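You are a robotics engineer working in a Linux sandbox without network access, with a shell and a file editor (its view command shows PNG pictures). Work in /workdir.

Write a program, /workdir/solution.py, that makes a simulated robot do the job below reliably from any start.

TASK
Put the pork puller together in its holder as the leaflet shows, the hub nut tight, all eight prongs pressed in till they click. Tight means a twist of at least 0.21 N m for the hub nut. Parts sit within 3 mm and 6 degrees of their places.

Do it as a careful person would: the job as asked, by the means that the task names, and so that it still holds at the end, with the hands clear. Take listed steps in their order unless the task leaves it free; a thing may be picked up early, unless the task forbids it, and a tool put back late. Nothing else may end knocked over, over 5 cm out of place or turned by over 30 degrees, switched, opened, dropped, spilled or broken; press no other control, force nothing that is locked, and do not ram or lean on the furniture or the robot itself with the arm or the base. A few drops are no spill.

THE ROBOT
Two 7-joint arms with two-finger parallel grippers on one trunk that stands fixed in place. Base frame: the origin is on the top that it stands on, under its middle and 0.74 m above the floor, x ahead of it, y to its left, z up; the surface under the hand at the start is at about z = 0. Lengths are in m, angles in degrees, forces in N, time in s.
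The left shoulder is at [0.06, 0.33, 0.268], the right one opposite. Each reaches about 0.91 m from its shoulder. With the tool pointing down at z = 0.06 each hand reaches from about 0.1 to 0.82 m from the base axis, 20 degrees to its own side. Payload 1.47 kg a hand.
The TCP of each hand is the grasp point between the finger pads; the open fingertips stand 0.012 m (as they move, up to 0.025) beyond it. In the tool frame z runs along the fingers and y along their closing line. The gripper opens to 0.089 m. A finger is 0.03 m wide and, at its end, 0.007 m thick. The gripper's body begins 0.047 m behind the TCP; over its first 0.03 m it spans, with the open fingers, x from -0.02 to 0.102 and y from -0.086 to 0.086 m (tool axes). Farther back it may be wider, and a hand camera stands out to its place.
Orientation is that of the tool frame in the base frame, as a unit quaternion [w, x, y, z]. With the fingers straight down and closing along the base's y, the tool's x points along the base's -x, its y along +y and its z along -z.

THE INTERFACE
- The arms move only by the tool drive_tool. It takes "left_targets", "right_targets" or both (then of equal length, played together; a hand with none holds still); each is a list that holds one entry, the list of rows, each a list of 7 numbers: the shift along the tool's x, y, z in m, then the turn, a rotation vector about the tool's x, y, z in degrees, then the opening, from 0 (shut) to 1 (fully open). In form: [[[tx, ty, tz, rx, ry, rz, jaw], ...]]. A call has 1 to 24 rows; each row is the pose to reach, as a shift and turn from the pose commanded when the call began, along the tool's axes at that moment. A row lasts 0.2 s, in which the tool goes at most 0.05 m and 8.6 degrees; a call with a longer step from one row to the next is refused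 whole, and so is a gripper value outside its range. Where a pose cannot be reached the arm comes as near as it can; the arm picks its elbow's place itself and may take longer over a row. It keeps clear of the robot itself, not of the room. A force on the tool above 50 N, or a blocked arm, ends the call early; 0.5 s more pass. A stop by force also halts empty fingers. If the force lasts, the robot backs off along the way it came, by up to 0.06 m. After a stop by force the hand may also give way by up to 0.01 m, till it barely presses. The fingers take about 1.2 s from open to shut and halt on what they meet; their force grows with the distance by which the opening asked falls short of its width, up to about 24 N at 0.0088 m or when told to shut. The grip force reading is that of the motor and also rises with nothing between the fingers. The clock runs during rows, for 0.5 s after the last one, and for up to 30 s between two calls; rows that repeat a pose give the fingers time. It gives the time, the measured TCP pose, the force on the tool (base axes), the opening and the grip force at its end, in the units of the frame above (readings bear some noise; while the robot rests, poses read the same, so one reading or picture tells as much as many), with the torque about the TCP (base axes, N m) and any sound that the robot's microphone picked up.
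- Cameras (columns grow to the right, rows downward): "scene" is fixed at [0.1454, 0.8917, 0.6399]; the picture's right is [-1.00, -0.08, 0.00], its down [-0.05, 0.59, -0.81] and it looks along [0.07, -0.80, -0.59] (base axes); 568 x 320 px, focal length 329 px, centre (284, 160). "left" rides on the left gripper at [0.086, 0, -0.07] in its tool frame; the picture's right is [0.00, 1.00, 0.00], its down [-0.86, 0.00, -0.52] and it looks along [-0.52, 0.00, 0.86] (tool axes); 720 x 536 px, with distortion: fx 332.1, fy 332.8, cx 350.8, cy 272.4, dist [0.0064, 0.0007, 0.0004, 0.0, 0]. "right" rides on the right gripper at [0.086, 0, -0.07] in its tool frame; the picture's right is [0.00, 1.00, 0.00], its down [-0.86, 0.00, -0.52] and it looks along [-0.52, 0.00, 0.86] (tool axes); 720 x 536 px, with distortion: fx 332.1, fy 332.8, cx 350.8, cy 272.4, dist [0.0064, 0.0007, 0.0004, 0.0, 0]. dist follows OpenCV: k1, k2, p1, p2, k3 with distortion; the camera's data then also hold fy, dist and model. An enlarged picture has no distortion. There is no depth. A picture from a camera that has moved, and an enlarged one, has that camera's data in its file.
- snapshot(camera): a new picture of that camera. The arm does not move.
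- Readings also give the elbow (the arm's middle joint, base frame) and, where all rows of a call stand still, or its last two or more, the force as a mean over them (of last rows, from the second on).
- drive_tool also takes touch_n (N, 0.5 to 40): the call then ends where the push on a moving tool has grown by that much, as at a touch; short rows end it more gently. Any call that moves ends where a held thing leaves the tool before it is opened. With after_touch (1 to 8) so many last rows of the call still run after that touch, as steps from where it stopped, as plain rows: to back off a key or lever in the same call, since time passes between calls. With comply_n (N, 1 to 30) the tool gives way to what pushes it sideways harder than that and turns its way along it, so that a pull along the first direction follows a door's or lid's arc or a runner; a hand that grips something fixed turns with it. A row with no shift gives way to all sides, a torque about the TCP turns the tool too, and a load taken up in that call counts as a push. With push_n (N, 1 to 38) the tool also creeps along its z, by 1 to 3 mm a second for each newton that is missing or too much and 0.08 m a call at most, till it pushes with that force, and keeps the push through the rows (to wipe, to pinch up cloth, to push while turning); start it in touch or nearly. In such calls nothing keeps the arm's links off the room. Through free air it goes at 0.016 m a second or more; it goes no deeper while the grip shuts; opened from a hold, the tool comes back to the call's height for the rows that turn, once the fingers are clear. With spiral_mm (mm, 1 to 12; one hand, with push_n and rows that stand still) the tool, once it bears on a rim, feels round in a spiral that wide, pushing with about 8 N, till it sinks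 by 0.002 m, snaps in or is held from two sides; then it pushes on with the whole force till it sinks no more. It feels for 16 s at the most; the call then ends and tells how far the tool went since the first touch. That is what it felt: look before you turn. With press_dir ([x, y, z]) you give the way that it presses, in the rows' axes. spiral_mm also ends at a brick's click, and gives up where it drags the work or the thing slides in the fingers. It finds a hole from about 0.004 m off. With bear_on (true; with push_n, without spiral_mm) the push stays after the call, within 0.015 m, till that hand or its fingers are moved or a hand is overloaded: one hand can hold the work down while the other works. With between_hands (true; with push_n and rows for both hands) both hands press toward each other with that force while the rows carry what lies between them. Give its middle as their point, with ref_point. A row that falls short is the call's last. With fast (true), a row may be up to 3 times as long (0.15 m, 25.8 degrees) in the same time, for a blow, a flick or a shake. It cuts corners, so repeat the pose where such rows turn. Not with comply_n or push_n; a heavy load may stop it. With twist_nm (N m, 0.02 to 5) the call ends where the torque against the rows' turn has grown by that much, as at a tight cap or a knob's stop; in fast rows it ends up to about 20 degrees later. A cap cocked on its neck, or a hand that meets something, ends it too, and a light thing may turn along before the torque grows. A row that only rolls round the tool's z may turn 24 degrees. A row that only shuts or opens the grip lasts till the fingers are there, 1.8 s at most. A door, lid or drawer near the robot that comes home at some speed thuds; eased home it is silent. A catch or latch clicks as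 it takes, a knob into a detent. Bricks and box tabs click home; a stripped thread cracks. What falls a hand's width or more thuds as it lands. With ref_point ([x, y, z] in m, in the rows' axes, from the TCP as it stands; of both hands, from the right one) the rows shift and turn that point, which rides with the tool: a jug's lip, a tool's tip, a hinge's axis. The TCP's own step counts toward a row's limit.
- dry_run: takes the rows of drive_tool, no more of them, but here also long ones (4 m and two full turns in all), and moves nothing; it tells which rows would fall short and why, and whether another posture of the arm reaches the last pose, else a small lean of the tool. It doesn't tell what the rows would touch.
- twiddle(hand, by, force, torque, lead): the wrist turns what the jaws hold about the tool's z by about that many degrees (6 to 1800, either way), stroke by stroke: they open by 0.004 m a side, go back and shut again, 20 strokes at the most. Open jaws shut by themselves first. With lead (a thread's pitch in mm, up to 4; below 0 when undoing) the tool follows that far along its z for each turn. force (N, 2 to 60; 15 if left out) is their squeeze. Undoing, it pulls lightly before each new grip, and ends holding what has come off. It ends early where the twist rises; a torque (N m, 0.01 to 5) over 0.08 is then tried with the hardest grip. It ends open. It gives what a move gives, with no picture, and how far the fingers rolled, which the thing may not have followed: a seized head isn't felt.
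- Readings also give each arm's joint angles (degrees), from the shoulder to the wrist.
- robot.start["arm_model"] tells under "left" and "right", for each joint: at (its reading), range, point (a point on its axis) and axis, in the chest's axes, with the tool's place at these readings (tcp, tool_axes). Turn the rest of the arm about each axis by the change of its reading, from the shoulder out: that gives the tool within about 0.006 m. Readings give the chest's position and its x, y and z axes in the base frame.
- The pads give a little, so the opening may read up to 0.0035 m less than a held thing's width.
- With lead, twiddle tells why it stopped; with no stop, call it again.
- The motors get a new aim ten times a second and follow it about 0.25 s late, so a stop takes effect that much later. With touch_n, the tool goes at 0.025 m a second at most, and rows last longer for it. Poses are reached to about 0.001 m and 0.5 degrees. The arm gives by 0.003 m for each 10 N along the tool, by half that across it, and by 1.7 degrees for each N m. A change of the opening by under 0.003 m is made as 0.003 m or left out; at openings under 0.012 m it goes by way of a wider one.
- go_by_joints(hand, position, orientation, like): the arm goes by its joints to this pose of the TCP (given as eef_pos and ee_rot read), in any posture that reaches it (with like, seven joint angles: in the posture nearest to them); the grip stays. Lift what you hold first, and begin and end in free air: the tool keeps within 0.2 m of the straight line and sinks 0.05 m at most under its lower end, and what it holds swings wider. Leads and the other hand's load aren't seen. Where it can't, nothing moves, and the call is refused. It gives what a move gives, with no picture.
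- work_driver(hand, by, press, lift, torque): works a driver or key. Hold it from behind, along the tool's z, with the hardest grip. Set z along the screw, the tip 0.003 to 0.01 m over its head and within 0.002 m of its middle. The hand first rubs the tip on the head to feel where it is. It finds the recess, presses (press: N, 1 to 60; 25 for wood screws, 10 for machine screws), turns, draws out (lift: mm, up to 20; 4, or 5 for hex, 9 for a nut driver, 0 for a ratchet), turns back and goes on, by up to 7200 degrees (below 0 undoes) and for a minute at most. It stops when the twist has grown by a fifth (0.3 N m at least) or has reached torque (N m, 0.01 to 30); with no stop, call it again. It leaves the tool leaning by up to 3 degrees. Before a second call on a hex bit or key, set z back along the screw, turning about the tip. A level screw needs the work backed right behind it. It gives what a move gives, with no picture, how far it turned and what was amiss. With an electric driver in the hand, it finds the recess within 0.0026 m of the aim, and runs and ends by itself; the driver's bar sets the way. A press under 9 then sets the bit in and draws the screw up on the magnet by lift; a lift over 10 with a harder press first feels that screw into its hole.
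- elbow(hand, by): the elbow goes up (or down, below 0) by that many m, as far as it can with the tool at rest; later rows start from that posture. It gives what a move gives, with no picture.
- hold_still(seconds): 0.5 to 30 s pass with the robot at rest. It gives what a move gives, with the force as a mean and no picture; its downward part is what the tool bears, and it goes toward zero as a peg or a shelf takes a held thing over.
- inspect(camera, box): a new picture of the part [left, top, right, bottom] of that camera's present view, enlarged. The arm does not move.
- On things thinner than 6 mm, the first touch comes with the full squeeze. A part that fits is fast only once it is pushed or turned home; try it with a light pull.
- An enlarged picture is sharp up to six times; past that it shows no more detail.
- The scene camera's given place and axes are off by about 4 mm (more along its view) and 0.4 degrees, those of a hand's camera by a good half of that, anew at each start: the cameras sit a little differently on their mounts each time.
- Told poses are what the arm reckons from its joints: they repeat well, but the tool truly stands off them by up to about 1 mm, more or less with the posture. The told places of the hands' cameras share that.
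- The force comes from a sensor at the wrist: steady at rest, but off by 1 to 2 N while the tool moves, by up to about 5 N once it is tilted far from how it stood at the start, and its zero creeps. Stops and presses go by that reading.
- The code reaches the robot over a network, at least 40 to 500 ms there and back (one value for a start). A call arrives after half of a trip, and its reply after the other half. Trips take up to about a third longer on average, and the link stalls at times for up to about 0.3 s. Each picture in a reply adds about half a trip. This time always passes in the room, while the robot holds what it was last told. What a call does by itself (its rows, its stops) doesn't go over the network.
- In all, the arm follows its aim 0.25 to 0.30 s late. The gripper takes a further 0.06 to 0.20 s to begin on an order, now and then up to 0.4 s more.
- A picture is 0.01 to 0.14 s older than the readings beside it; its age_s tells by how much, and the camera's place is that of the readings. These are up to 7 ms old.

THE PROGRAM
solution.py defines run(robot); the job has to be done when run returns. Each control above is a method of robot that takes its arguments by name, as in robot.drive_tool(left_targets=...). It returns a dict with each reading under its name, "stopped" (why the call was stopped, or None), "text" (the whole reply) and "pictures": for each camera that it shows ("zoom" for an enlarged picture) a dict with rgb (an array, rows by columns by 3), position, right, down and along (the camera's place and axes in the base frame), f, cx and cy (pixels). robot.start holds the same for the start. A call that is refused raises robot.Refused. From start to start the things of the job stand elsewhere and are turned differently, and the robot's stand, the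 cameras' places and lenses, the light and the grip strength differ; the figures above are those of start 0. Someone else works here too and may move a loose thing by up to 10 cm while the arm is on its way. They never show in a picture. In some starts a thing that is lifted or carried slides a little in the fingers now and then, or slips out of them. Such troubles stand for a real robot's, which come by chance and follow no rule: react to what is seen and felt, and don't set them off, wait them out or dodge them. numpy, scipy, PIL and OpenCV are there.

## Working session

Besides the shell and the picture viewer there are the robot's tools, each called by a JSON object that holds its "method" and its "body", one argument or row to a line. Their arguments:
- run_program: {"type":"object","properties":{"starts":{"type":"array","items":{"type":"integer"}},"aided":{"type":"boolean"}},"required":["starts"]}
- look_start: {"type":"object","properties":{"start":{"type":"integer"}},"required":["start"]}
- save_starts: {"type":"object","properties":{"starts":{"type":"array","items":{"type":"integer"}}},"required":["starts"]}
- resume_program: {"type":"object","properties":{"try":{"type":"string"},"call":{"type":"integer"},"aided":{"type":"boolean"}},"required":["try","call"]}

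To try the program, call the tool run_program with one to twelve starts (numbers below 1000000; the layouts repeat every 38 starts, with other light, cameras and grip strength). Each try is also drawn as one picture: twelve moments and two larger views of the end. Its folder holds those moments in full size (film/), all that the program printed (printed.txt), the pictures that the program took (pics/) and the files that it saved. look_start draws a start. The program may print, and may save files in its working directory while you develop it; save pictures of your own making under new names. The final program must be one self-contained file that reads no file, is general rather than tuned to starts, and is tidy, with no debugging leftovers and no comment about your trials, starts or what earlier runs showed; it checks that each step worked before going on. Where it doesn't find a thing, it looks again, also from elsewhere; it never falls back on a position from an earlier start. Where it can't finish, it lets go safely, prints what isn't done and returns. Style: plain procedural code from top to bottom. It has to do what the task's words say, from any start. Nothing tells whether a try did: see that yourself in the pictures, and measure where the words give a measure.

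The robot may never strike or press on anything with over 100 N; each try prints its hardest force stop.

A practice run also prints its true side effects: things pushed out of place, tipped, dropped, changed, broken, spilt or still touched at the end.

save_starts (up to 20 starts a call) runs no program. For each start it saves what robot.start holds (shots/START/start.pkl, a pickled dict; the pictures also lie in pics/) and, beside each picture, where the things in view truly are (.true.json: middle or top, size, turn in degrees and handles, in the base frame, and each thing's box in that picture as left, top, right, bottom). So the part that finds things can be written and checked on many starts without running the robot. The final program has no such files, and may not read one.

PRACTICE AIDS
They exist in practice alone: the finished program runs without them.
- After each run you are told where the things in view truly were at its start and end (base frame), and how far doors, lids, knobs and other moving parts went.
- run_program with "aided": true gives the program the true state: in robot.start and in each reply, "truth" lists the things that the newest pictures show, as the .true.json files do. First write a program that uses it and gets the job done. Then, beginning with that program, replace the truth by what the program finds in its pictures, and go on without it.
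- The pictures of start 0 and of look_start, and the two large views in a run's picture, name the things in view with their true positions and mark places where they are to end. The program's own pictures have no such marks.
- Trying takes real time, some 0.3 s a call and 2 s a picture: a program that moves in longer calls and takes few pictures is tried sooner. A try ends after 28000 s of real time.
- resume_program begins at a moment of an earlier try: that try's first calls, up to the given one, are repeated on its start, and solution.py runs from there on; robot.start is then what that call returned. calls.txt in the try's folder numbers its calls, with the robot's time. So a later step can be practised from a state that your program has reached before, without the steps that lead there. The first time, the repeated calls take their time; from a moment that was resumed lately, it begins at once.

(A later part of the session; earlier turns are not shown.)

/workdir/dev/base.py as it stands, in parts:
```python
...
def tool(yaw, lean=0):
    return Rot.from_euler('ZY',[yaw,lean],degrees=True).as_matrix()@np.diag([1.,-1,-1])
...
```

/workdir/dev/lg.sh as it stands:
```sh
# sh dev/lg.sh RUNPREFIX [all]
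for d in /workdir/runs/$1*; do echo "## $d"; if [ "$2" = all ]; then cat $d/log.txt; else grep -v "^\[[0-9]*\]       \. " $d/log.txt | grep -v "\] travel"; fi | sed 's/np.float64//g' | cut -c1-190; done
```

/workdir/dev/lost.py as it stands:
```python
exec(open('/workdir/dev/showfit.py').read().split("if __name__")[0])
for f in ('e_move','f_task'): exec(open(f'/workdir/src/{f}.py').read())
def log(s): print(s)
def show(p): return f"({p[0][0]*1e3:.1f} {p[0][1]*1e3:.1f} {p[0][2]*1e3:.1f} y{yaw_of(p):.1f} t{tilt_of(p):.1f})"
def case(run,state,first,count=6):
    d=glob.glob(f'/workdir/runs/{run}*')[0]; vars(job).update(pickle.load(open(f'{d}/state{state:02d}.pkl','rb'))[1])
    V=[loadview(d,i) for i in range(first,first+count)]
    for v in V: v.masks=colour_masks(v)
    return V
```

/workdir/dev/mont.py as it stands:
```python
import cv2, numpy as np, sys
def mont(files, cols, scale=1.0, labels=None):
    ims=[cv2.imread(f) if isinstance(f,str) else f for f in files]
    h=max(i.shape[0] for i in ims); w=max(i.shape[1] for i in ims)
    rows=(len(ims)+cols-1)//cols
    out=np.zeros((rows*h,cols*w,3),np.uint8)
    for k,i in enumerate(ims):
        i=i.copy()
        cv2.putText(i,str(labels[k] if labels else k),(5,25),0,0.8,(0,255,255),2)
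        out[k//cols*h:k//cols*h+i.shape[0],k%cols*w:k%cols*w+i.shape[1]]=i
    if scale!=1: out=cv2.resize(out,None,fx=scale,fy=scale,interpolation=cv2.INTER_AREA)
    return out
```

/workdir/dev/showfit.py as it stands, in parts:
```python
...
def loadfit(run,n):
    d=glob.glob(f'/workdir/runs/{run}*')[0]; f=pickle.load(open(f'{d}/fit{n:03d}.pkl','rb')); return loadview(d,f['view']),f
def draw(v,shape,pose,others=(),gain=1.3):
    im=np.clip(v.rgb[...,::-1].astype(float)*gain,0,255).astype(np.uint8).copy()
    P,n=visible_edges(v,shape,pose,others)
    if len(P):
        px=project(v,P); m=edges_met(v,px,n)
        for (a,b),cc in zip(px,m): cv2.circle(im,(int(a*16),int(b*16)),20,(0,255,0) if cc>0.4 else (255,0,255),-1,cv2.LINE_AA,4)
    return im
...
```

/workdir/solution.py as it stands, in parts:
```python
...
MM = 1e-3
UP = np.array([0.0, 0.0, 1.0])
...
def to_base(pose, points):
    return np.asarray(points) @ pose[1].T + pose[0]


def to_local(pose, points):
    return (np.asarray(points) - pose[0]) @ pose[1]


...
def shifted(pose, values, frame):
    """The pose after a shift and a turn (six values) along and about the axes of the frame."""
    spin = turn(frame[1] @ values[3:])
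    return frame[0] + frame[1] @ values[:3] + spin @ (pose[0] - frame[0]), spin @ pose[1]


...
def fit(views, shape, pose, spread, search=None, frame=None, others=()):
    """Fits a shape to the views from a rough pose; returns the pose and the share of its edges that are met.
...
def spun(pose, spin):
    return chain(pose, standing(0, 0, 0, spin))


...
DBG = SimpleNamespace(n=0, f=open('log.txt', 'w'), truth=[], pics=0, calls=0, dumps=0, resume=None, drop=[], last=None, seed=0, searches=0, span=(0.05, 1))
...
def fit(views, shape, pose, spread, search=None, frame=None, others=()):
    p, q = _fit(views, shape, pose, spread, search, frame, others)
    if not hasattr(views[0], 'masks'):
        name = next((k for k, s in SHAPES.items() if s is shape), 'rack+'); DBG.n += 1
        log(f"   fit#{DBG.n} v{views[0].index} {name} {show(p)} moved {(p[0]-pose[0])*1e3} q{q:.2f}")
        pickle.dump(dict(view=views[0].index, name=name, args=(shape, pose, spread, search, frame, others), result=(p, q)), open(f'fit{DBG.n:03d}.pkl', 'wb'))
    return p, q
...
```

```bash
cd /workdir; for r in 38 39 40 42 43 45 48; do sh dev/lg.sh 031_start$r | sed -n '/=== shaft/,$p' | grep -E "##|DROP|search|truth found|truth gripped|truth above|plan|SETBACK|roll|depth|end real" | head -24| cut -c1-150; echo; done; sh dev/lg.sh 031_start50 | grep -E "DROP|search" | head -8
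```

```text
[99] plan shaft cost 1.4 right style 0 150 60 after 2
[112]    truth gripped shaft: mine-true [ 0.34  0.2  -0.  ] yaw -104.6/-105.0 tilt 0.0/0
[115] DROP shaft at row 0 of 6 (299.7 -40.1 191.6 y52.7 t179.9)
[117] SETBACK the shaft slipped out of the fingers
[128] search01 shaft round [302.1  -79.66   0.  ] views [20, 21, 22] truth [(array([314., -29.,  20.]), 90)]
[128]    truth found shaft: mine-true [ 0.48 -0.53 -0.37] yaw 22.7/10.0 tilt 91.0/90
[128] plan shaft cost 29.8 right style 10 178 88 after 2
[172]    truth gripped shaft: mine-true [ 0.66  0.71 -0.47] yaw 2.8/10.0 tilt 90.2/90
[173]    roll 3.0
[178]    truth above shaft: mine-true [0.86 0.83 0.12] yaw -90.4/-95.0 tilt 0.4/1
[183]    depth 4.7 of 35.5
[195]    depth 36.1 of 35.5
[195]    depth 36.1 of 35.5
[206] end real 426s cpu 89s

[94] plan shaft cost 1.1 left style 0 30 300 after 2
[112]    truth gripped shaft: mine-true [ 0.19 -0.41  0.  ] yaw -78.4/-78.0 tilt 0.0/0
[116] DROP shaft at row 7 of 11 (263.2 134.5 201.2 y-58.8 t179.9)
[117] SETBACK the shaft slipped out of the fingers
[128] search01 shaft round [236.25 104.15   0.  ] views [20, 21, 22] truth [(array([267.,  86.,  37.]), 65)]
[128]    truth found shaft: mine-true [-0.16  0.08  0.27] yaw -80.1/97.0 tilt 64.8/65
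[128] plan shaft cost 2.1 left style 10 -1 -1 after 2
[172]    truth gripped shaft: mine-true [-0.59 -0.88  0.14] yaw -80.5/97.0 tilt 65.2/65
[173]    roll -3.4
[178]    truth above shaft: mine-true [-0.41 -1.13 -0.49] yaw 0.3/-177.0 tilt 0.4/0
[185]    depth 36.4 of 35.5
[185]    depth 36.4 of 35.5
[185]    depth 36.4 of 35.5
[197] end real 388s cpu 86s

[115] plan shaft cost 3.8 right style 1 45 45 after 2
[135]    truth gripped shaft: mine-true [ 0.47 -1.11  0.  ] yaw -78.7/-78.0 tilt 0.0/0
[140] DROP shaft at row 3 of 11 (262.9 -326.4 193.9 y9.1 t170.3)
[141] SETBACK the shaft slipped out of the fingers
[155] search01 shaft round [ 239.51 -361.85    0.  ] views [20, 21, 22] truth [(array([ 146., -255.,   11.]), 94)]
[155]    truth found shaft: mine-true [1.79 0.5  1.02] yaw 122.5/-14.0 tilt 96.7/94
[155] plan shaft cost 23.7 right style 1 6 6 after 2
[205]    truth gripped shaft: mine-true [-0.89  0.03  1.01] yaw 125.3/-14.0 tilt 96.0/94
[207]    roll 14.0
[217]    truth above shaft: mine-true [ 5.53 -1.28 -1.02] yaw -0.6/112.0 tilt 0.4/33
[222]    depth 37.8 of 35.5
[222]    depth 37.8 of 35.5
[222]    depth 37.8 of 35.5
[225] SETBACK the shaft is not where it was
[240] search02 shaft round [ 270.77 -251.8     0.  ] views [28, 29, 30] truth [(array([ 391., -404.,   11.]), 94)]
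[278] search03 shaft round [ 360. -330.    0.] views [31, 32, 33] truth [(array([ 391., -404.,   11.]), 94)]
[278]    truth found shaft: mine-true [1.57 0.61 4.33] yaw 147.4/152.0 tilt 90.3/94
[278] plan shaft cost 23.2 right style 8 194 284 after 2
[325]    truth gripped shaft: mine-true [3.71 5.41 4.  ] yaw 150.0/152.0 tilt 90.0/94
[327]    roll -4.4
[338]    truth above shaft: mine-true [-0.06  1.17  2.13] yaw 88.8/4.0 tilt 15.6/15
[345]    depth 3.3 of 35.5
[354]    depth 33.4 of 35.5
[354]    depth 33.4 of 35.5

[110] plan shaft cost 3.8 right style 1 90 0 after 2
[135]    truth gripped shaft: mine-true [0.61 0.8  0.  ] yaw -99.8/-100.0 tilt 0.0/0
[140] DROP shaft at row 2 of 13 (245.6 -364.2 190.6 y-5.9 t170.7)
[141] SETBACK the shaft slipped out of the fingers
[155] search01 shaft round [ 218.05 -393.88    0.  ] views [20, 21, 22] truth [(array([ 245., -308.,   18.]), 90)]
[155]    truth found shaft: mine-true [0.95 0.09 0.77] yaw 174.3/4.0 tilt 91.0/90
[155] plan shaft cost 31.4 right style 6 187 97 after 2
[209]    truth gripped shaft: mine-true [1.16 5.59 0.54] yaw -178.2/4.0 tilt 90.3/90
[210]    roll -5.1
[218]    truth above shaft: mine-true [ 0.69 -3.51  5.19] yaw -89.7/93.0 tilt 0.2/10
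[222]    depth -4.9 of 35.5
[240]    depth -2.4 of 35.5
[240]    depth -2.4 of 35.5
[241]    truth above shaft: mine-true [ 0.8  -4.76  2.93] yaw -88.8/93.0 tilt 0.4/13
[244]    depth -2.4 of 35.5
[256]    depth 45.9 of 35.5
[256]    depth 45.9 of 35.5
[259] SETBACK the shaft is not where it was
[272] search02 shaft round [ 270.34 -250.1     0.  ] views [29, 30, 31] truth [(array([ 270., -242.,   82.]), 30)]
[272]    truth found shaft: mine-true [-0.11  0.13  0.51] yaw 90.1/96.0 tilt 30.0/30
[272] plan shaft cost 3.5 right style 0 287 17 after 2
[317] SETBACK the shaft is not where it was
[328] search03 shaft round [ 258.15 -204.4     0.  ] views [34, 35, 36] truth [(array([ 296., -170.,   17.]), 81)]
[328]    truth found shaft: mine-true [ 0.62 -0.83  1.04] yaw 96.9/-64.0 tilt 80.8/81

[119] plan shaft cost 3.8 right style 1 90 0 after 2
[136]    truth gripped shaft: mine-true [0.55 0.07 0.  ] yaw -96.5/-96.0 tilt 0.0/0
[140] DROP shaft at row 6 of 11 (269.7 -282.1 201.8 y-1.1 t170.1)
[142] SETBACK the shaft slipped out of the fingers
[152] search01 shaft round [ 249.15 -316.87    0.  ] views [22, 23, 24] truth [(array([ 177., -230.,   11.]), 94)]
[152]    truth found shaft: mine-true [ 4.1  -1.07 -2.84] yaw 15.5/155.0 tilt 97.0/94
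[152] no plan after 0
[152] SETBACK no way to reach the shaft
[183] no plan after 0
[183] SETBACK no way to reach the shaft
[185] no plan after 0
[185] SETBACK no way to reach the shaft
[187] no plan after 0
[187] SETBACK no way to reach the shaft
[189] no plan after 0
[189] SETBACK no way to reach the shaft
[191] no plan after 0
[191] SETBACK no way to reach the shaft
[193] no plan after 0
[193] SETBACK no way to reach the shaft
[197] end real 456s cpu 99s

[101] plan shaft cost 1.2 right style 0 135 45 after 2
[119]    truth gripped shaft: mine-true [-0.66  1.23  0.  ] yaw -79.5/-80.0 tilt 0.0/0
[123] SETBACK the shaft slid through the fingers
[132] search01 shaft round [ 295.41 -118.81    0.  ] views [19, 20, 21] truth [(array([ 295., -119.,   92.]), 0)]
[132]    truth found shaft: mine-true [-0.93 -0.26 -1.12] yaw -179.0/-82.0 tilt 0.2/0
[132] plan shaft cost 1.2 right style 0 240 60 after 2
[176]    truth gripped shaft: mine-true [-0.73  0.2  -0.81] yaw -179.0/-82.0 tilt 0.1/0
[178]    roll 6.3
[181] DROP shaft at row 6 of 7 (220.1 -0.6 202.2 y54.3 t179.8)
[184]    truth above shaft: mine-true [-0.38  0.59  1.88] yaw -179.6/-94.0 tilt 1.0/2
[190]    depth 3.0 of 35.5
[195]    depth 33.9 of 35.5
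[195]    depth 33.9 of 35.5
[205] end real 454s cpu 86s

[94] plan shaft cost 0.9 right style 0 135 45 after 2
[107]    truth gripped shaft: mine-true [0.45 0.71 0.  ] yaw -94.3/-94.0 tilt 0.0/0
[110] DROP shaft at row 1 of 5 (270.7 -82.1 198.8 y44.3 t179.8)
[112] SETBACK the shaft slipped out of the fingers
[123] search01 shaft round [ 261.58 -121.22    0.  ] views [20, 21, 22] truth [(array([ 263., -142.,   78.]), 0)]
[123]    truth found shaft: mine-true [0.83 1.15 0.  ] yaw -4.4/-93.0 tilt 0.0/0
[123] plan shaft cost 1.0 right style 0 45 45 after 2
[165]    truth gripped shaft: mine-true [ 0.07  1.55 -0.42] yaw -4.4/-93.0 tilt 0.0/0
[166]    roll 3.1
[169]    truth above shaft: mine-true [-0.62  0.27 -0.98] yaw 0.3/-91.0 tilt 0.4/0
[173]    depth 36.0 of 35.5
[173]    depth 36.0 of 35.5
[173]    depth 36.0 of 35.5
[182] end real 436s cpu 86s

[134] DROP shaft at row 5 of 8 (269.3 -150.1 202.6 y30.2 t179.4)
[148] search01 shaft round [ 273.01 -188.9     0.  ] views [20, 21, 22] truth [(array([ -8., -61.,  10.]), 94)]
[187] search02 shaft round [ 360. -110.    0.] views [23, 24, 25] truth [(array([ -8., -61.,  10.]), 94)]
[227] search03 shaft round [ 140. -110.    0.] views [26, 27, 28] truth [(array([ -8., -61.,  10.]), 94)]
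[265] search04 shaft round [ 360. -330.    0.] views [29, 30, 31] truth [(array([ -8., -61.,  10.]), 94)]
[302] search05 shaft round [ 140. -330.    0.] views [32, 33, 34] truth [(array([ -8., -61.,  10.]), 94)]
[346] search06 shaft round [360. 110.   0.] views [35, 36, 37] truth [(array([ -8., -61.,  10.]), 94)]
[389] search07 shaft round [ 580. -110.    0.] views [38, 39, 40] truth [(array([ -8., -61.,  10.]), 94)]
```

```bash
cd /workdir; sh dev/lg.sh 031_start40 | sed -n '/truth found/,/search02/p' | cut -c1-160; sh dev/lg.sh 031_start42 | sed -n '/truth found/,/search02/p' | cut -c1-160 | grep -v "fit#.*q0.[012]"; grep -A22 search01 runs/031_start43/log.txt | cut -c1-160
```

```text
[155]    truth found shaft: mine-true [1.79 0.5  1.02] yaw 122.5/-14.0 tilt 96.7/94
[155] plan shaft cost 23.7 right style 1 6 6 after 2
[198]    fit#19 v23 shaft (132.0 -331.5 20.7 y123.3 t96.4) moved [-2.07 -0.8  -0.43] q0.40
[203]    fit#20 v24 shaft (132.3 -331.5 20.2 y125.3 t96.0) moved [ 0.27  0.04 -0.52] q0.36
[205]    truth gripped shaft: mine-true [-0.89  0.03  1.01] yaw 125.3/-14.0 tilt 96.0/94
[207]    fit#21 v25 shaft (133.4 -331.7 64.7 y125.7 t96.0) moved [ 1.62 -0.52 -0.02] q0.27
[207]    fit#22 v25 shaft (133.5 -329.4 58.1 y127.4 t95.6) moved [ 1.72  1.75 -0.63] q0.25
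[207]    fit#23 v25 shaft (131.5 -337.2 47.8 y118.8 t97.6) moved [-0.29 -6.05  3.08] q0.27
[207]    fit#24 v25 shaft (131.3 -334.6 31.9 y123.2 t96.5) moved [-0.46 -3.41  1.23] q0.28
[207]    fit#25 v25 shaft (140.8 -287.0 -6.8 y-108.5 t36.2) moved [ 0.11 -1.07  0.25] q0.14
[207]    fit#26 v25 shaft (136.9 -309.4 5.0 y-110.5 t49.5) moved [-0.93 -8.9   2.29] q0.13
[207]    fit#27 v25 shaft (134.8 -321.7 18.6 y-114.1 t62.0) moved [-0.59 -8.87  3.22] q0.30
[207]    fit#28 v25 shaft (134.4 -325.5 31.3 y-120.8 t72.4) moved [ 0.88 -3.12  0.93] q0.31
[207]    fit#29 v25 shaft (133.6 -329.4 47.1 y-146.0 t83.9) moved [ 1.23 -0.89 -0.01] q0.19
[207]    fit#30 v25 shaft (135.0 -324.5 81.9 y98.8 t108.0) moved [ 3.01  5.71 -0.64] q0.19
[207]    fit#31 v25 shaft (135.4 -319.2 95.7 y92.4 t117.6) moved [ 2.6   6.39 -4.06] q0.18
[207]    fit#32 v25 shaft (135.5 -308.8 118.1 y87.8 t134.6) moved [1.2  8.73 2.53] q0.18
[207]    fit#33 v25 shaft (138.6 -294.9 134.4 y86.1 t149.5) moved [ 2.11 11.53  4.99] q0.19
[207]    fit#34 v25 shaft (139.5 -291.8 136.1 y86.0 t151.4) moved [ 0.38  0.91 -4.43] q0.18
[207]    slide [ 0.16 -1.57 -0.21] [-0.08  0.08  0.  ] q0.27
[207]    fit#35 v25 shaft (131.7 -331.3 64.7 y164.9 t95.9) moved [-0.04 -0.1   0.01] q0.14
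[207]    fit#36 v25 shaft (131.6 -331.5 64.8 y162.9 t95.9) moved [-0.18 -0.29  0.11] q0.15
[207]    fit#37 v25 shaft (131.7 -331.5 64.8 y159.8 t95.9) moved [-0.08 -0.29  0.07] q0.16
[207]    fit#38 v25 shaft (131.7 -331.5 64.8 y154.1 t95.9) moved [-0.05 -0.27  0.06] q0.18
[207]    fit#39 v25 shaft (132.1 -331.4 64.7 y143.1 t95.9) moved [ 0.31 -0.21  0.  ] q0.16
[207]    fit#40 v25 shaft (132.0 -331.3 64.7 y89.6 t95.9) moved [ 0.22 -0.14 -0.05] q0.14
[207]    fit#41 v25 shaft (132.0 -331.3 64.7 y26.3 t95.9) moved [ 0.23 -0.14  0.01] q0.19
[207]    fit#42 v25 shaft (131.6 -331.3 64.8 y7.1 t95.9) moved [-0.14 -0.15  0.04] q0.17
[207]    fit#43 v25 shaft (131.8 -331.4 64.7 y0.4 t95.9) moved [ 0.05 -0.2   0.01] q0.15
[207]    roll 14.0
[217]    fit#44 v26 shaft (269.8 -250.8 81.8 y-0.6 t0.6) moved [ 0.2   0.03 -0.13] q0.19
[217]    fit#45 v26 shaft (268.7 -250.4 80.9 y-0.6 t0.6) moved [-0.92  0.42  4.9 ] q0.21
[217]    fit#46 v26 shaft (268.4 -250.5 59.7 y-0.6 t0.7) moved [-1.17  0.3  -2.23] q0.18
[217]    fit#47 v26 shaft (203.8 -240.1 134.2 y5.4 t59.7) moved [ 0.08 -0.11 -0.94] q0.37
[217]    fit#48 v26 shaft (211.0 -241.2 123.5 y2.2 t48.9) moved [-0.79  0.27  4.25] q0.29
[217]    fit#49 v26 shaft (224.2 -243.8 97.2 y0.4 t34.7) moved [ 1.24 -0.35 -8.37] q0.37
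[217]    fit#50 v26 shaft (237.1 -245.5 91.8 y-0.3 t23.6) moved [ 0.39  0.19 -2.58] q0.30
[217]    fit#51 v26 shaft (252.2 -247.9 88.0 y-0.6 t12.2) moved [-0.34  0.3   1.53] q0.24
[217]    fit#52 v26 shaft (290.1 -253.6 82.4 y-0.2 t14.0) moved [ 2.85 -0.17  1.23] q0.23
[217]    fit#53 v26 shaft (302.3 -255.6 85.7 y0.4 t22.5) moved [-2.32  0.43  1.56] q0.24
[217]    fit#54 v26 shaft (320.7 -257.6 96.2 y1.6 t35.8) moved [-0.36  0.72  5.54] q0.19
[217]    fit#55 v26 shaft (335.9 -260.3 100.1 y4.2 t48.0) moved [ 0.05  0.09 -0.37] q0.11
[217]    fit#56 v26 shaft (348.2 -262.0 113.2 y8.8 t60.2) moved [-0.    0.05 -0.01] q0.13
[217]    slide [-0.13 -0.28 -0.12] [0.15 0.04 0.  ] q0.19
[217]    fit#57 v26 holder (270.8 -251.8 -0.2 y-0.3 t0.0) moved [ 0.97 -0.74 -0.23] q0.83
[217]    truth above shaft: mine-true [ 5.53 -1.28 -1.02] yaw -0.6/112.0 tilt 0.4/33
[222]    depth 37.8 of 35.5
[222]    depth 37.8 of 35.5
[222]    depth 37.8 of 35.5
[225]    ! heard: thud
[225]    fit#58 v27 shaft (270.7 -251.8 17.8 y-0.3 t0.1) moved [-0.04 -0.03  1.76] q0.07
[225]    fit#59 v27 shaft (270.7 -252.0 33.5 y-0.3 t0.1) moved [-0.11 -0.15  3.51] q0.07
[225]    fit#60 v27 shaft (270.8 -251.9 39.3 y-0.3 t0.2) moved [-0.01 -0.11 -4.67] q0.07
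[225]    truth placed shaft: mine-true [-117.23  150.2    83.  ] yaw -0.3/152.0 tilt 0.0/94
[225] SETBACK the shaft is not where it was
[227] === shaft state03 call 112
[240] search02 shaft round [ 270.77 -251.8     0.  ] views [28, 29, 30] truth [(array([ 391., -404.,   11.]), 94)]
[278]    truth found shaft: mine-true [1.57 0.61 4.33] yaw 147.4/152.0 tilt 90.3/94
[278] plan shaft cost 23.2 right style 8 194 284 after 2
[315]    fit#61 v34 shaft (354.5 -468.4 15.1 y149.9 t90.0) moved [ 2.79  1.48 -0.57] q0.38
[319]    fit#62 v35 shaft (355.5 -466.0 15.0 y150.0 t90.0) moved [ 0.98  2.35 -0.13] q0.38
[325]    truth gripped shaft: mine-true [3.71 5.41 4.  ] yaw 150.0/152.0 tilt 90.0/94
[327]    fit#63 v36 shaft (355.5 -465.9 60.3 y149.3 t90.2) moved [0.56 0.21 0.04] q0.38
[327]    fit#64 v36 shaft (351.9 -471.4 58.6 y138.4 t92.9) moved [-3.05 -5.25  4.42] q0.46
[327]    fit#65 v36 shaft (351.5 -471.3 41.0 y148.3 t90.4) moved [-3.38 -5.17  0.83] q0.21
[327]    fit#66 v36 shaft (350.4 -472.4 28.7 y144.0 t91.5) moved [-4.55 -6.29  2.53] q0.21
[327]    slide [-5.91  0.53 -5.91] [-0.37 -2.99  0.  ] q0.46
[327]    fit#67 v36 shaft (351.8 -471.5 58.4 y147.8 t92.9) moved [-0.07 -0.12 -0.21] q0.44
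[327]    fit#68 v36 shaft (351.8 -471.5 58.5 y147.0 t92.9) moved [-0.03 -0.13 -0.13] q0.47
[327]    fit#69 v36 shaft (351.9 -471.6 58.5 y146.0 t92.9) moved [-0.01 -0.17 -0.12] q0.46
[327]    fit#70 v36 shaft (351.9 -471.5 58.5 y144.3 t92.9) moved [ 0.03 -0.12 -0.12] q0.48
[327]    fit#71 v36 shaft (351.9 -471.5 58.5 y141.0 t92.9) moved [ 0.   -0.1  -0.12] q0.49
[327]    fit#72 v36 shaft (351.7 -471.5 58.5 y134.5 t92.9) moved [-0.11 -0.07 -0.13] q0.42
[327]    fit#73 v36 shaft (351.9 -471.6 58.5 y41.6 t92.9) moved [-0.01 -0.16 -0.14] q0.44
[327]    fit#74 v36 shaft (351.9 -471.5 58.6 y-14.9 t92.9) moved [-0.01 -0.12 -0.07] q0.45
[327]    fit#75 v36 shaft (351.9 -471.5 58.5 y-23.0 t92.9) moved [ 0.   -0.12 -0.16] q0.43
[327]    roll -4.4
[338]    fit#76 v37 shaft (271.1 -251.8 81.4 y89.4 t0.2) moved [ 0.25 -0.78 -0.11] q0.24
[338]    fit#77 v37 shaft (271.5 -253.5 72.6 y89.4 t1.3) moved [ 0.62 -2.45 -2.87] q0.27
[338]    fit#78 v37 shaft (269.2 -245.1 64.5 y89.4 t3.5) moved [-1.73  5.92  3.03] q0.24
[338]    fit#79 v37 shaft (245.2 -171.4 114.3 y72.3 t61.6) moved [-0.4   1.28 -1.85] q0.18
[338]    fit#80 v37 shaft (249.3 -183.7 99.7 y80.4 t49.2) moved [-0.21  1.11 -2.8 ] q0.19
[338]    fit#81 v37 shaft (254.6 -200.8 89.2 y85.4 t35.3) moved [ 0.48 -1.34 -2.63] q0.19
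[338]    fit#82 v37 shaft (259.5 -216.2 90.6 y87.7 t24.1) moved [ 0.09 -0.35  5.96] q0.21
[338]    fit#83 v37 shaft (265.7 -235.0 84.8 y89.0 t11.2) moved [ 0.59 -1.69  3.67] q0.22
[338]    fit#84 v37 shaft (278.7 -273.7 86.0 y88.8 t15.6) moved [ 2.15 -5.41  0.25] q0.49
[338]    fit#85 v37 shaft (279.0 -275.3 87.6 y88.7 t16.8) moved [-2.84  9.13 -6.13] q0.35
[338]    fit#86 v37 shaft (288.3 -302.2 105.0 y84.6 t39.5) moved [ 1.78 -3.68 -0.04] q0.15
[338]    fit#87 v37 shaft (289.2 -309.5 123.7 y82.2 t46.5) moved [-1.19  0.6   4.52] q0.20
[338]    fit#88 v37 shaft (292.2 -314.5 128.9 y79.1 t53.3) moved [-0.98  4.1  -6.63] q0.17
[338]    slide [-0.12 -0.11 -1.95] [-0.18 15.92  0.07] q0.49
[338]    fit#89 v37 holder (270.7 -249.9 -0.4 y-0.3 t0.0) moved [-0.07  1.88 -0.14] q0.59
[338]    truth above shaft: mine-true [-0.06  1.17  2.13] yaw 88.8/4.0 tilt 15.6/15
[345]    depth 3.3 of 35.5
[354]    ! stopped in row 5 (right hand): it sank and bears again, or is held from two sides; the commanded pose is now the measured one
[354]    push 6 (265.4 -228.1 111.8 y-72.5 t112.6) F[0.5, 0.2, 0.1] []
[354]    depth 33.4 of 35.5
[354]    depth 33.4 of 35.5
[357]    fit#90 v38 shaft (270.9 -249.9 16.7 y-0.3 t0.4) moved [0.2  0.04 0.68] q0.70
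[357]    fit#91 v38 shaft (270.7 -249.7 27.5 y-0.3 t0.4) moved [-0.03  0.17 -2.52] q0.47
[357]    fit#92 v38 shaft (270.6 -250.0 44.0 y-0.3 t0.3) moved [-0.14 -0.03 -0.03] q0.25
[357]    truth placed shaft: mine-true [0.7  0.08 0.  ] yaw -0.3/0.0 tilt 0.0/0
[370] end real 700s cpu 208s
[155]    truth found shaft: mine-true [0.95 0.09 0.77] yaw 174.3/4.0 tilt 91.0/90
[155] plan shaft cost 31.4 right style 6 187 97 after 2
[195]    fit#19 v23 shaft (250.1 -381.4 19.6 y178.3 t90.7) moved [ 0.93  4.45 -0.54] q0.60
[202]    fit#20 v24 shaft (249.9 -380.3 18.9 y-178.2 t90.3) moved [-0.25  1.05 -0.68] q0.56
[209]    truth gripped shaft: mine-true [1.16 5.59 0.54] yaw -178.2/4.0 tilt 90.3/90
[210]    fit#30 v25 shaft (249.9 -375.5 51.0 y-127.4 t82.3) moved [ 0.25 -1.41  5.4 ] q0.31
[210]    slide [-1.38  0.46  0.63] [-0.14 -0.43  0.  ] q0.28
[210]    roll -5.1
[218]    fit#52 v26 shaft (266.2 -232.2 85.0 y-90.0 t11.7) moved [-0.55 -0.45 -1.1 ] q0.34
[218]    slide [ 1.69  0.31 -0.97] [ 0.05  0.46 -0.  ] q0.25
[218]    fit#57 v26 holder (270.3 -250.3 -0.0 y0.1 t0.0) moved [ 0.27 -0.95 -0.03] q0.70
[218]    truth above shaft: mine-true [ 0.69 -3.51  5.19] yaw -89.7/93.0 tilt 0.2/10
[222]    depth -4.9 of 35.5
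[240]    push 6 (276.9 -276.2 144.3 y102.6 t119.3) F[0.6, -0.9, 4.8] []
[240]    depth -2.4 of 35.5
[240]    depth -2.4 of 35.5
[241]    slide [ 0.27 -0.14  0.07] [-0.02 -0.2   0.  ] q0.14
[241]    fit#71 v27 holder (270.3 -250.1 0.1 y0.1 t0.0) moved [0.02 0.18 0.09] q0.69
[241]    truth above shaft: mine-true [ 0.8  -4.76  2.93] yaw -88.8/93.0 tilt 0.4/13
[244]    depth -2.4 of 35.5
[256]    push 6 (281.3 -274.1 96.2 y108.7 t119.8) F[-0.3, 1.2, -0.7] []
[256]    depth 45.9 of 35.5
[256]    depth 45.9 of 35.5
[259]    truth placed shaft: mine-true [ 0.34 -8.1  12.  ] yaw 0.1/96.0 tilt 0.0/30
[259] SETBACK the shaft is not where it was
[261] === shaft state03 call 131
[272] search02 shaft round [ 270.34 -250.1     0.  ] views [29, 30, 31] truth [(array([ 270., -242.,   82.]), 30)]
[272]    truth found shaft: mine-true [-0.11  0.13  0.51] yaw 90.1/96.0 tilt 30.0/30
[272] plan shaft cost 3.5 right style 0 287 17 after 2
[308]    fit#75 v32 shaft (258.1 -204.4 14.9 y90.3 t30.0) moved [ 1.26  0.71 -0.11] q0.73
[317] SETBACK the shaft is not where it was
[318] === shaft state04 call 150
[328] search03 shaft round [ 258.15 -204.4     0.  ] views [34, 35, 36] truth [(array([ 296., -170.,   17.]), 81)]
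[328]    lead 0.88 (264.5 -102.3 5.6 y114.3 t78.8) axis [ 0.4  -0.89  0.2 ]
[328]    lead 0.83 (261.4 -102.1 17.0 y116.3 t90.0) axis [ 0.44 -0.9   0.  ]
[328]    lead 0.78 (263.1 -101.0 5.3 y116.1 t73.1) axis [ 0.42 -0.86  0.29]
[328]    lead 0.76 (270.3 -104.3 30.5 y-67.5 t95.6) axis [ 0.38 -0.92 -0.1 ]
[328]    lead 0.73 (256.9 -103.5 8.5 y123.8 t84.4) axis [ 0.55 -0.83  0.1 ]
[328]    lead 0.72 (264.0 -105.6 5.0 y120.0 t67.5) axis [ 0.46 -0.8   0.38]
[328]    lead 0.70 (264.5 -104.7 5.3 y121.9 t73.1) axis [ 0.51 -0.81  0.29]
[328]    lead 0.70 (265.7 -113.7 5.6 y120.0 t78.8) axis [ 0.49 -0.85  0.2 ]
[328]    stray (256.7 -198.2 18.9 y73.1 t32.5) mid [ 268.94 -238.34   84.63] axis [ 0.16 -0.51  0.84] q [0.08 0.14 0.11]
[328]    stray (275.6 -251.0 9.4 y-34.9 t1.1) mid [ 275.2  -252.39   87.41] axis [-0.01 -0.02  1.  ] q [0.06 0.1  0.22]
[328]    stray (267.1 -252.2 25.7 y34.9 t4.7) mid [ 273.5  -252.99  103.42] axis [ 0.08 -0.01  1.  ] q [0.02 0.05 0.21]
[328]    stray (262.3 -101.9 5.6 y96.9 t80.8) mid [ 296.62 -170.83   18.04] axis [ 0.44 -0.88  0.16] q [0.47 0.52 0.55]
[328]    stray (261.4 -100.1 14.9 y23.0 t90.3) mid [ 296.17 -169.91   14.5 ] axis [ 0.45 -0.9  -0.  ] q [0.26 0.47 0.32]
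[328]    stray (262.0 -102.9 4.0 y99.4 t78.8) mid [ 297.15 -170.9    19.21] axis [ 0.45 -0.87  0.2 ] q [0.44 0.47 0.4 ]
[328]    stray (261.8 -99.4 22.1 y-31.8 t94.4) mid [ 295.92 -169.31   16.06] axis [ 0.44 -0.9  -0.08] q [0.19 0.47 0.3 ]
[328]    stray (259.2 -102.4 9.3 y47.0 t84.7) mid [ 296.99 -170.2    16.44] axis [ 0.48 -0.87  0.09] q [0.25 0.28 0.26]
[328]    stray (262.8 -104.3 4.5 y107.9 t70.4) mid [ 301.78 -166.63   30.58] axis [ 0.5  -0.8   0.34] q [0.32 0.2  0.15]
[328]    stray (262.9 -102.6 5.2 y166.3 t76.5) mid [ 299.04 -169.29   23.42] axis [ 0.46 -0.85  0.23] q [0.33 0.28 0.2 ]
[328]    stray (263.4 -105.6 4.4 y102.0 t79.4) mid [ 298.26 -173.88   18.81] axis [ 0.45 -0.88  0.18] q [0.35 0.34 0.25]
[328]    truth found shaft: mine-true [ 0.62 -0.83  1.04] yaw 96.9/-64.0 tilt 80.8/81
[364] plan shaft cost 24.8 left style 9 183 273 after 2
[375]    fit#77 v37 shaft (262.8 -101.3 5.1 y97.3 t80.6) moved [ 0.48  0.61 -0.5 ] q0.62
[380]    fit#78 v38 shaft (263.0 -101.5 5.0 y97.5 t80.7) moved [ 0.2  -0.22 -0.12] q0.64
[383]    truth gripped shaft: mine-true [ 0.59 -0.76  0.56] yaw 97.5/-64.0 tilt 80.7/81
[384]    fit#79 v39 shaft (260.5 -100.6 49.9 y96.0 t81.2) moved [-1.39  0.3   0.24] q0.68
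[384]    fit#80 v39 shaft (260.7 -99.1 43.6 y96.8 t80.8) moved [-1.2   1.77 -0.08] q0.42
[384]    fit#81 v39 shaft (259.1 -93.6 29.4 y95.9 t81.2) moved [-2.78  7.26 -0.28] q0.30
[384]    fit#82 v39 shaft (260.4 -94.0 16.0 y95.3 t81.5) moved [-1.54  6.93  0.31] q0.32
[384]    slide [-0.4   1.17 -0.74] [-0.03 -0.53  0.  ] q0.68
[384]    fit#83 v39 shaft (260.5 -100.4 49.8 y33.7 t81.2) moved [ 0.02  0.15 -0.09] q0.57
[384]    fit#84 v39 shaft (260.5 -100.5 49.9 y36.7 t81.2) moved [-0.01  0.14 -0.05] q0.53
[384]    fit#85 v39 shaft (260.5 -100.4 49.8 y41.8 t81.2) moved [-0.01  0.17 -0.08] q0.53
[384]    fit#86 v39 shaft (260.5 -100.5 49.8 y50.6 t81.2) moved [ 0.    0.12 -0.08] q0.55
[384]    fit#87 v39 shaft (260.3 -100.6 49.9 y80.8 t81.2) moved [-0.2   0.04 -0.05] q0.60
[384]    fit#88 v39 shaft (260.5 -100.4 49.9 y122.3 t81.3) moved [-0.01  0.15 -0.03] q0.64
[384]    fit#89 v39 shaft (260.5 -100.4 49.8 y169.1 t81.2) moved [ 0.03  0.15 -0.07] q0.53
[384]    fit#90 v39 shaft (260.4 -100.5 49.8 y-174.9 t81.2) moved [-0.07  0.11 -0.11] q0.56
[384]    fit#91 v39 shaft (260.5 -100.5 49.8 y-168.3 t81.2) moved [-0.01  0.14 -0.07] q0.52
[384]    roll 4.1
[393]    fit#92 v40 shaft (270.3 -250.4 81.4 y90.3 t0.3) moved [ 0.08  0.41 -0.18] q0.67
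[393]    fit#93 v40 shaft (270.3 -250.3 81.3 y90.3 t0.3) moved [0.08 0.49 5.7 ] q0.67
[393]    fit#94 v40 shaft (270.3 -252.4 65.7 y90.3 t0.9) moved [ 0.08 -1.56  4.15] q0.34
[393]    slide [ 0.05  0.08 -0.14] [-0.1  -0.25  0.  ] q0.67
[393]    fit#95 v40 holder (269.0 -249.1 0.0 y0.1 t0.0) moved [-1.29  1.04 -0.03] q0.60
[393]    truth above shaft: mine-true [-1.01  0.38  0.41] yaw 90.3/-90.0 tilt 0.3/0
[401]    depth 35.8 of 35.5
[401]    depth 35.8 of 35.5
[401]    depth 35.8 of 35.5
[404]    fit#96 v41 shaft (268.8 -249.0 16.0 y0.1 t0.1) moved [-0.19  0.08  0.05] q0.77
[404]    fit#97 v41 shaft (268.9 -248.9 26.0 y0.1 t0.4) moved [-0.16  0.19 -4.02] q0.49
[404]    truth placed shaft: mine-true [-0.96  0.94  0.  ] yaw 0.1/-91.0 tilt 0.0/0
[422] end real 734s cpu 211s
[152] search01 shaft round [ 249.15 -316.87    0.  ] views [22, 23, 24] truth [(array([ 177., -230.,   11.]), 94)]
[152]    lead 0.92 (164.9 -308.1 19.5 y78.7 t95.6) axis [ 0.19  0.98 -0.1 ]
[152]    lead 0.88 (174.5 -307.9 34.0 y82.9 t101.3) axis [ 0.12  0.97 -0.2 ]
[152]    lead 0.87 (152.3 -300.9 12.0 y-110.8 t90.0) axis [0.35 0.94 0.  ]
[152]    lead 0.82 (152.5 -301.7 5.6 y-114.3 t78.8) axis [0.4  0.89 0.2 ]
[152]    lead 0.80 (184.2 -306.5 48.5 y87.1 t106.9) axis [ 0.05  0.96 -0.29]
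[152]    lead 0.74 (164.9 -304.1 7.0 y-101.3 t84.4) axis [0.19 0.98 0.1 ]
[152]    lead 0.73 (153.4 -301.9 17.0 y-116.3 t90.0) axis [0.44 0.9  0.  ]
[152]    lead 0.73 (155.1 -299.0 5.3 y-116.1 t73.1) axis [0.42 0.86 0.29]
[152]    stray (214.5 -385.4 4.9 y-81.8 t3.7) mid [ 213.79 -390.44   82.74] axis [-0.01 -0.06  1.  ] q [0.06 0.16 0.12]
[152]    stray (279.5 -250.6 10.2 y5.1 t5.4) mid [ 274.69 -244.92   87.86] axis [-0.06  0.07  1.  ] q [0.02 0.19 0.  ]
[152]    stray (276.4 -252.8 37.4 y-14.7 t2.8) mid [ 274.18 -249.75  115.28] axis [-0.03  0.04  1.  ] q [0.06 0.11 0.02]
[152]    stray (167.6 -307.3 17.7 y15.5 t97.0) mid [ 181.1  -231.07    8.16] axis [ 0.17  0.98 -0.12] q [0.43 0.43 0.33]
[152]    stray (168.4 -307.3 19.7 y8.0 t98.0) mid [ 181.3  -231.11    8.85] axis [ 0.17  0.98 -0.14] q [0.42 0.43 0.39]
[152]    stray (160.2 -305.5 7.1 y-14.0 t90.5) mid [ 180.38 -230.18    6.44] axis [ 0.26  0.97 -0.01] q [0.3  0.31 0.38]
[152]    stray (159.7 -300.6 2.7 y-55.3 t78.4) mid [ 185.55 -228.74   18.33] axis [0.33 0.92 0.2 ] q [0.22 0.35 0.32]
[152]    stray (175.4 -305.6 36.0 y18.9 t102.2) mid [ 185.53 -230.     19.5 ] axis [ 0.13  0.97 -0.21] q [0.29 0.44 0.32]
[152]    stray (165.2 -306.2 11.5 y-3.6 t90.8) mid [ 181.97 -230.02   10.35] axis [ 0.22  0.98 -0.01] q [0.25 0.48 0.35]
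[152]    stray (155.1 -302.7 12.8 y163.7 t88.7) mid [ 182.29 -229.58   14.57] axis [0.35 0.94 0.02] q [0.32 0.19 0.31]
[152]    stray (160.1 -298.9 -0.7 y-135.9 t73.0) mid [ 186.97 -229.37   22.17] axis [0.34 0.89 0.29] q [0.21 0.33 0.24]
[152]    truth found shaft: mine-true [ 4.1  -1.07 -2.84] yaw 15.5/155.0 tilt 97.0/94
[152] no plan after 0
[152] SETBACK no way to reach the shaft
```

```bash
cd /workdir; python3 - <<'E'
import sys; sys.path.insert(0,'dev')
from mont import *
f=[f'runs/031_start40/view{i:03d}.png' for i in (24,25,26)]+[f'runs/031_start42/view{i:03d}.png' for i in (24,25,26)]+['runs/031_start43/view022.png','runs/031_start43/view024.png','runs/031_start50/view027.png']
cv2.imwrite('dev/m0.png',mont(f,3,0.85,[x[9:] for x in f]))
E
```

```text
(no output)
```

View /workdir/dev/m0.png

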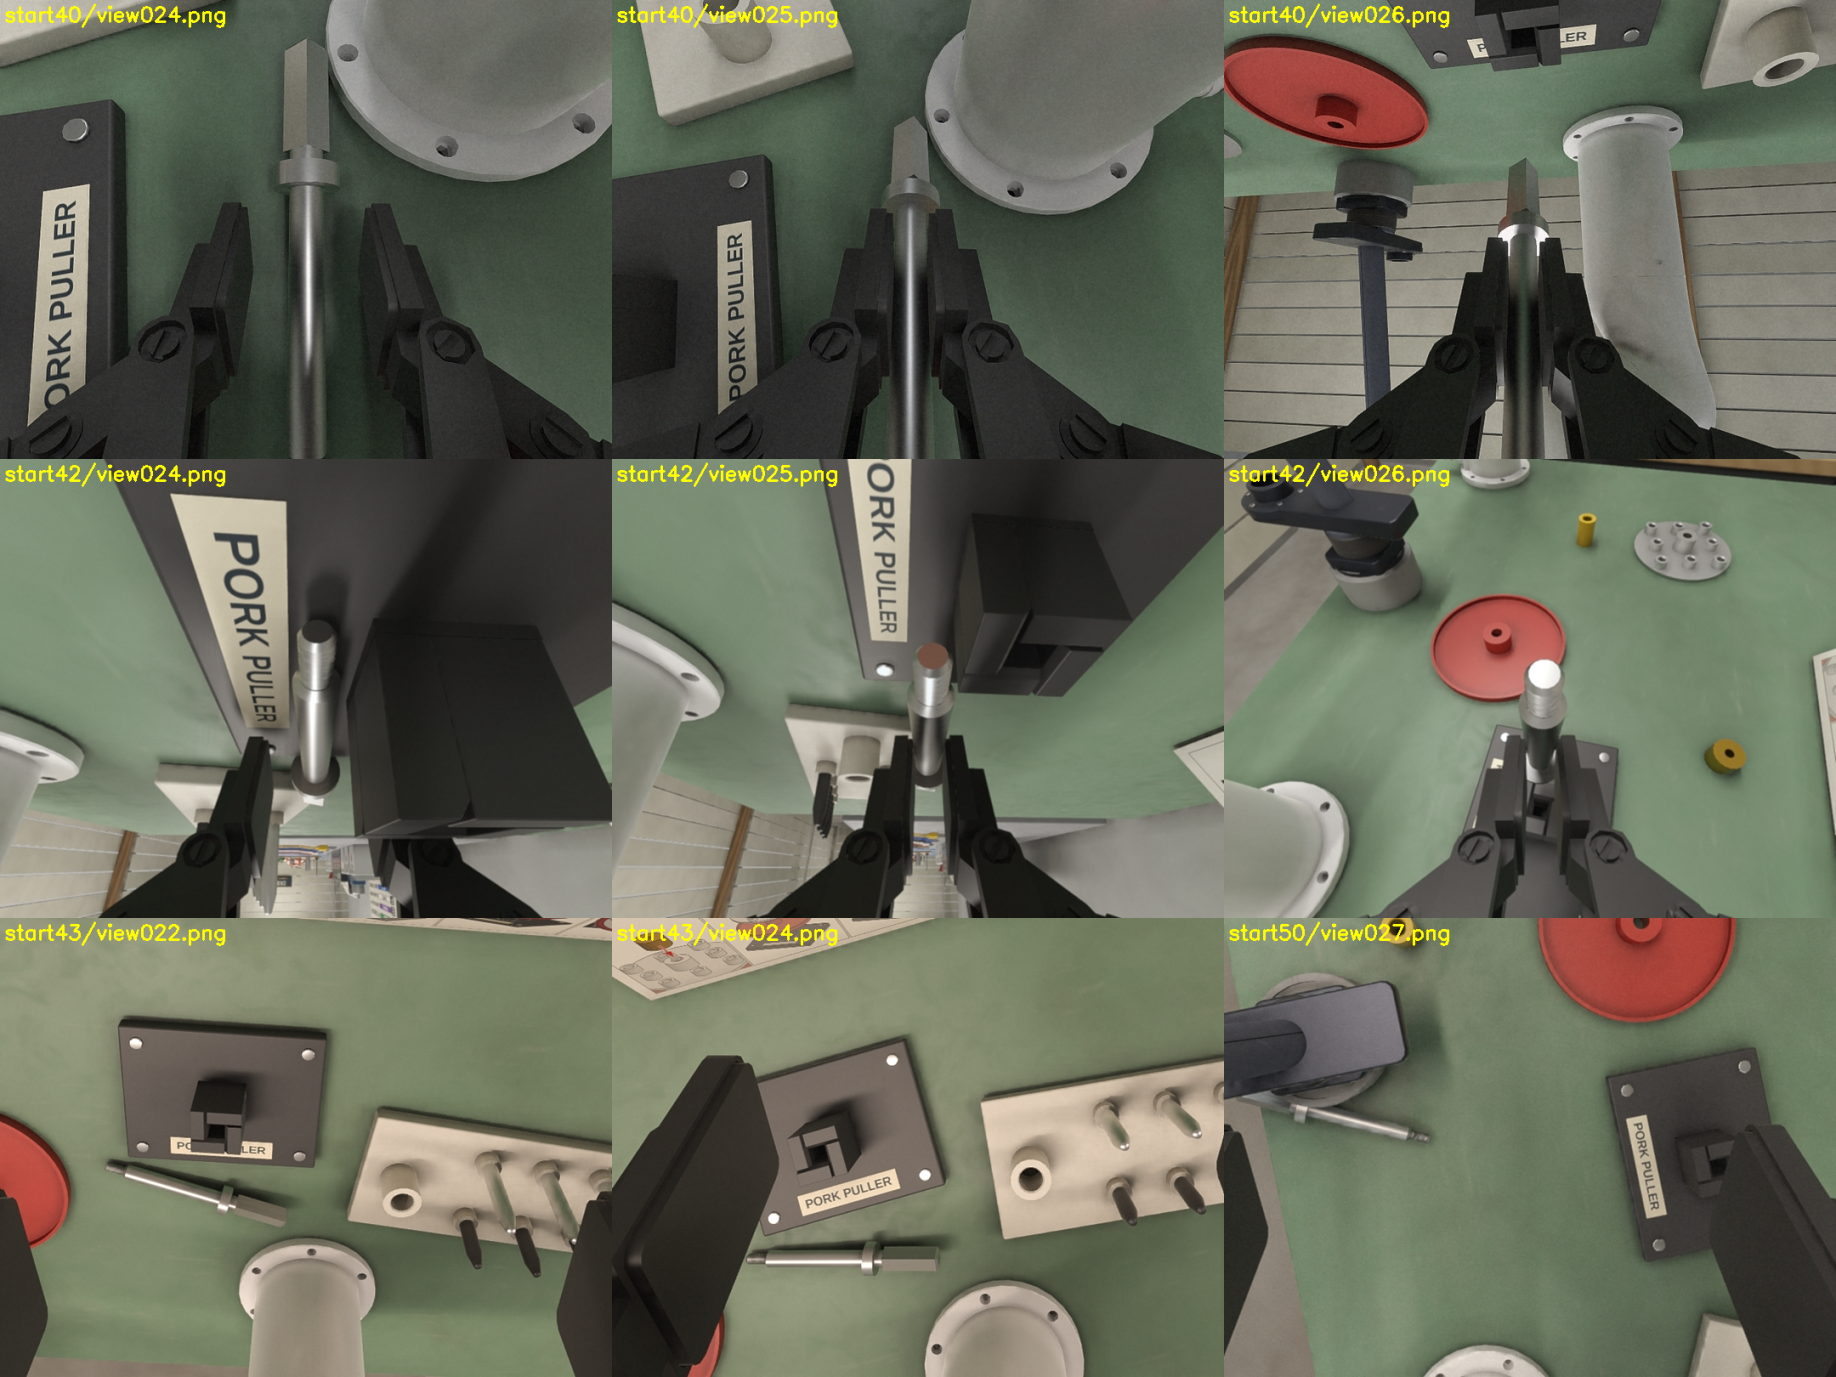

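```bash
cd /workdir
cat > /tmp/t2.py <<'E'
exec(open('/workdir/dev/lost.py').read())
ims=[]
for run,n in (('031_start40',21),('031_start40',44),('031_start40',63),('031_start40',76),('031_start42',25-4),('031_start42',44)):
    v,f=loadfit(run,n); shape,part,_,_,frame,others=f['args']; tool=v.screens[0][1]
    axis=to_local(tool,to_base(part,np.linspace(0,0.156,80)[:,None]*UP)); on=(abs(axis[:,0])<0.016)&(axis[:,2]<0.025)&(axis[:,2]>-0.005)
    pivot=to_base(tool,axis[on].mean(0)); pads=(pivot,frame[1]); print(run,n,'v',f['view'],'pivot',axis[on].mean(0)/MM,on.sum()*2,show(part))
    res=[]
    for swing in range(-48,49,8):
        row=[]
        for roll in (-30,0,30):
            st=spun(shifted(part,np.array([0,0,0,0,swing,0]),pads),roll)
            fr=(pivot,np.c_[np.cross(tool[1][:,1],st[1][:,2]),tool[1][:,1],st[1][:,2]])
            p,q=fit([v],shape,st,[1.5,0.8,3,0.5,3,10],[0,1.5,6,0,4,15],fr,others); row.append((p,q))
        p,q=max(row,key=merit_of); res.append((p,q,swing))
    res.sort(key=merit_of,reverse=True)
    for p,q,s in res[:3]: print('   ',s,show(p),round(q,2),(to_base(p,to_local(part,pivot))-pivot)@frame[1]/MM)
    ims.append(draw(v,shape,res[0][0],others))
cv2.imwrite('dev/m0.png',mont(ims,3,0.85))
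E
python3 /tmp/t2.py
```

```text
031_start40 21 v 25 pivot [-10.14   0.95  19.96] 16 (131.8 -331.2 64.7 y126.0 t95.9)
    -32 (134.3 -323.4 18.1 y-50.3 t63.9) 0.52 [-0.01 -1.17 -0.26]
    -40 (135.1 -321.2 12.2 y-156.5 t59.1) 0.41 [-0.31 -1.15 -1.39]
    -24 (134.0 -325.2 24.9 y-157.0 t69.1) 0.39 [ 0.3  -1.37  1.14]
031_start40 44 v 26 pivot [-10.14   0.95  19.96] 16 (269.6 -250.8 82.0 y-0.6 t0.4)
    -32 (223.0 -244.2 95.3 y30.8 t32.9) 0.67 [ 0.23 -0.06 -0.43]
    -40 (219.2 -243.5 97.4 y30.9 t36.4) 0.56 [-0.18 -0.08 -1.31]
    -24 (232.9 -245.2 91.6 y27.1 t25.5) 0.39 [-0.05 -0.09  1.29]
031_start40 63 v 36 pivot [-0.6  -0.05 17.75] 34 (354.9 -466.1 60.2 y150.4 t89.9)
    -8 (352.6 -470.7 73.1 y140.6 t98.9) 0.45 [ 0.21  0.64 -6.14]
    -16 (358.9 -460.3 76.5 y136.6 t103.4) 0.4 [-2.68  0.71  4.87]
    0 (355.2 -466.3 59.7 y150.6 t89.8) 0.39 [-0.44  0.19  0.06]
031_start40 76 v 37 pivot [ 4.57  0.53 22.91] 22 (270.9 -251.0 81.5 y89.4 t0.3)
    16 (278.9 -274.3 85.0 y89.4 t15.5) 0.54 [ 0.11 -0.09  0.2 ]
    8 (276.6 -267.4 80.9 y60.5 t11.6) 0.38 [ 1.4  -0.09 -2.51]
    0 (272.4 -256.3 79.0 y117.0 t3.3) 0.27 [ 0.16 -0.28 -2.68]
031_start42 21 v 25 pivot [11.04 -0.48 22.86] 10 (250.1 -378.9 62.9 y-179.7 t90.5)
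    8 (250.3 -380.9 52.5 y-169.9 t84.4) 0.54 [-0.91  0.93 -2.49]
    0 (250.1 -381.1 53.1 y-83.6 t84.6) 0.52 [-0.69  0.88 -2.57]
    40 (248.4 -358.1 3.2 y-135.9 t49.7) 0.28 [-1.42  0.19 -0.27]
031_start42 44 v 26 pivot [11.04 -0.48 22.86] 10 (270.4 -248.6 81.2 y-89.7 t0.2)
    8 (266.6 -232.4 78.4 y-80.3 t9.9) 0.5 [-1.31  0.32 -4.13]
    16 (266.0 -231.9 83.2 y-123.0 t11.4) 0.35 [ 0.35 -0.23  0.21]
    0 (270.7 -249.2 78.9 y-87.0 t0.5) 0.27 [ 1.17  0.35 -2.29]
```

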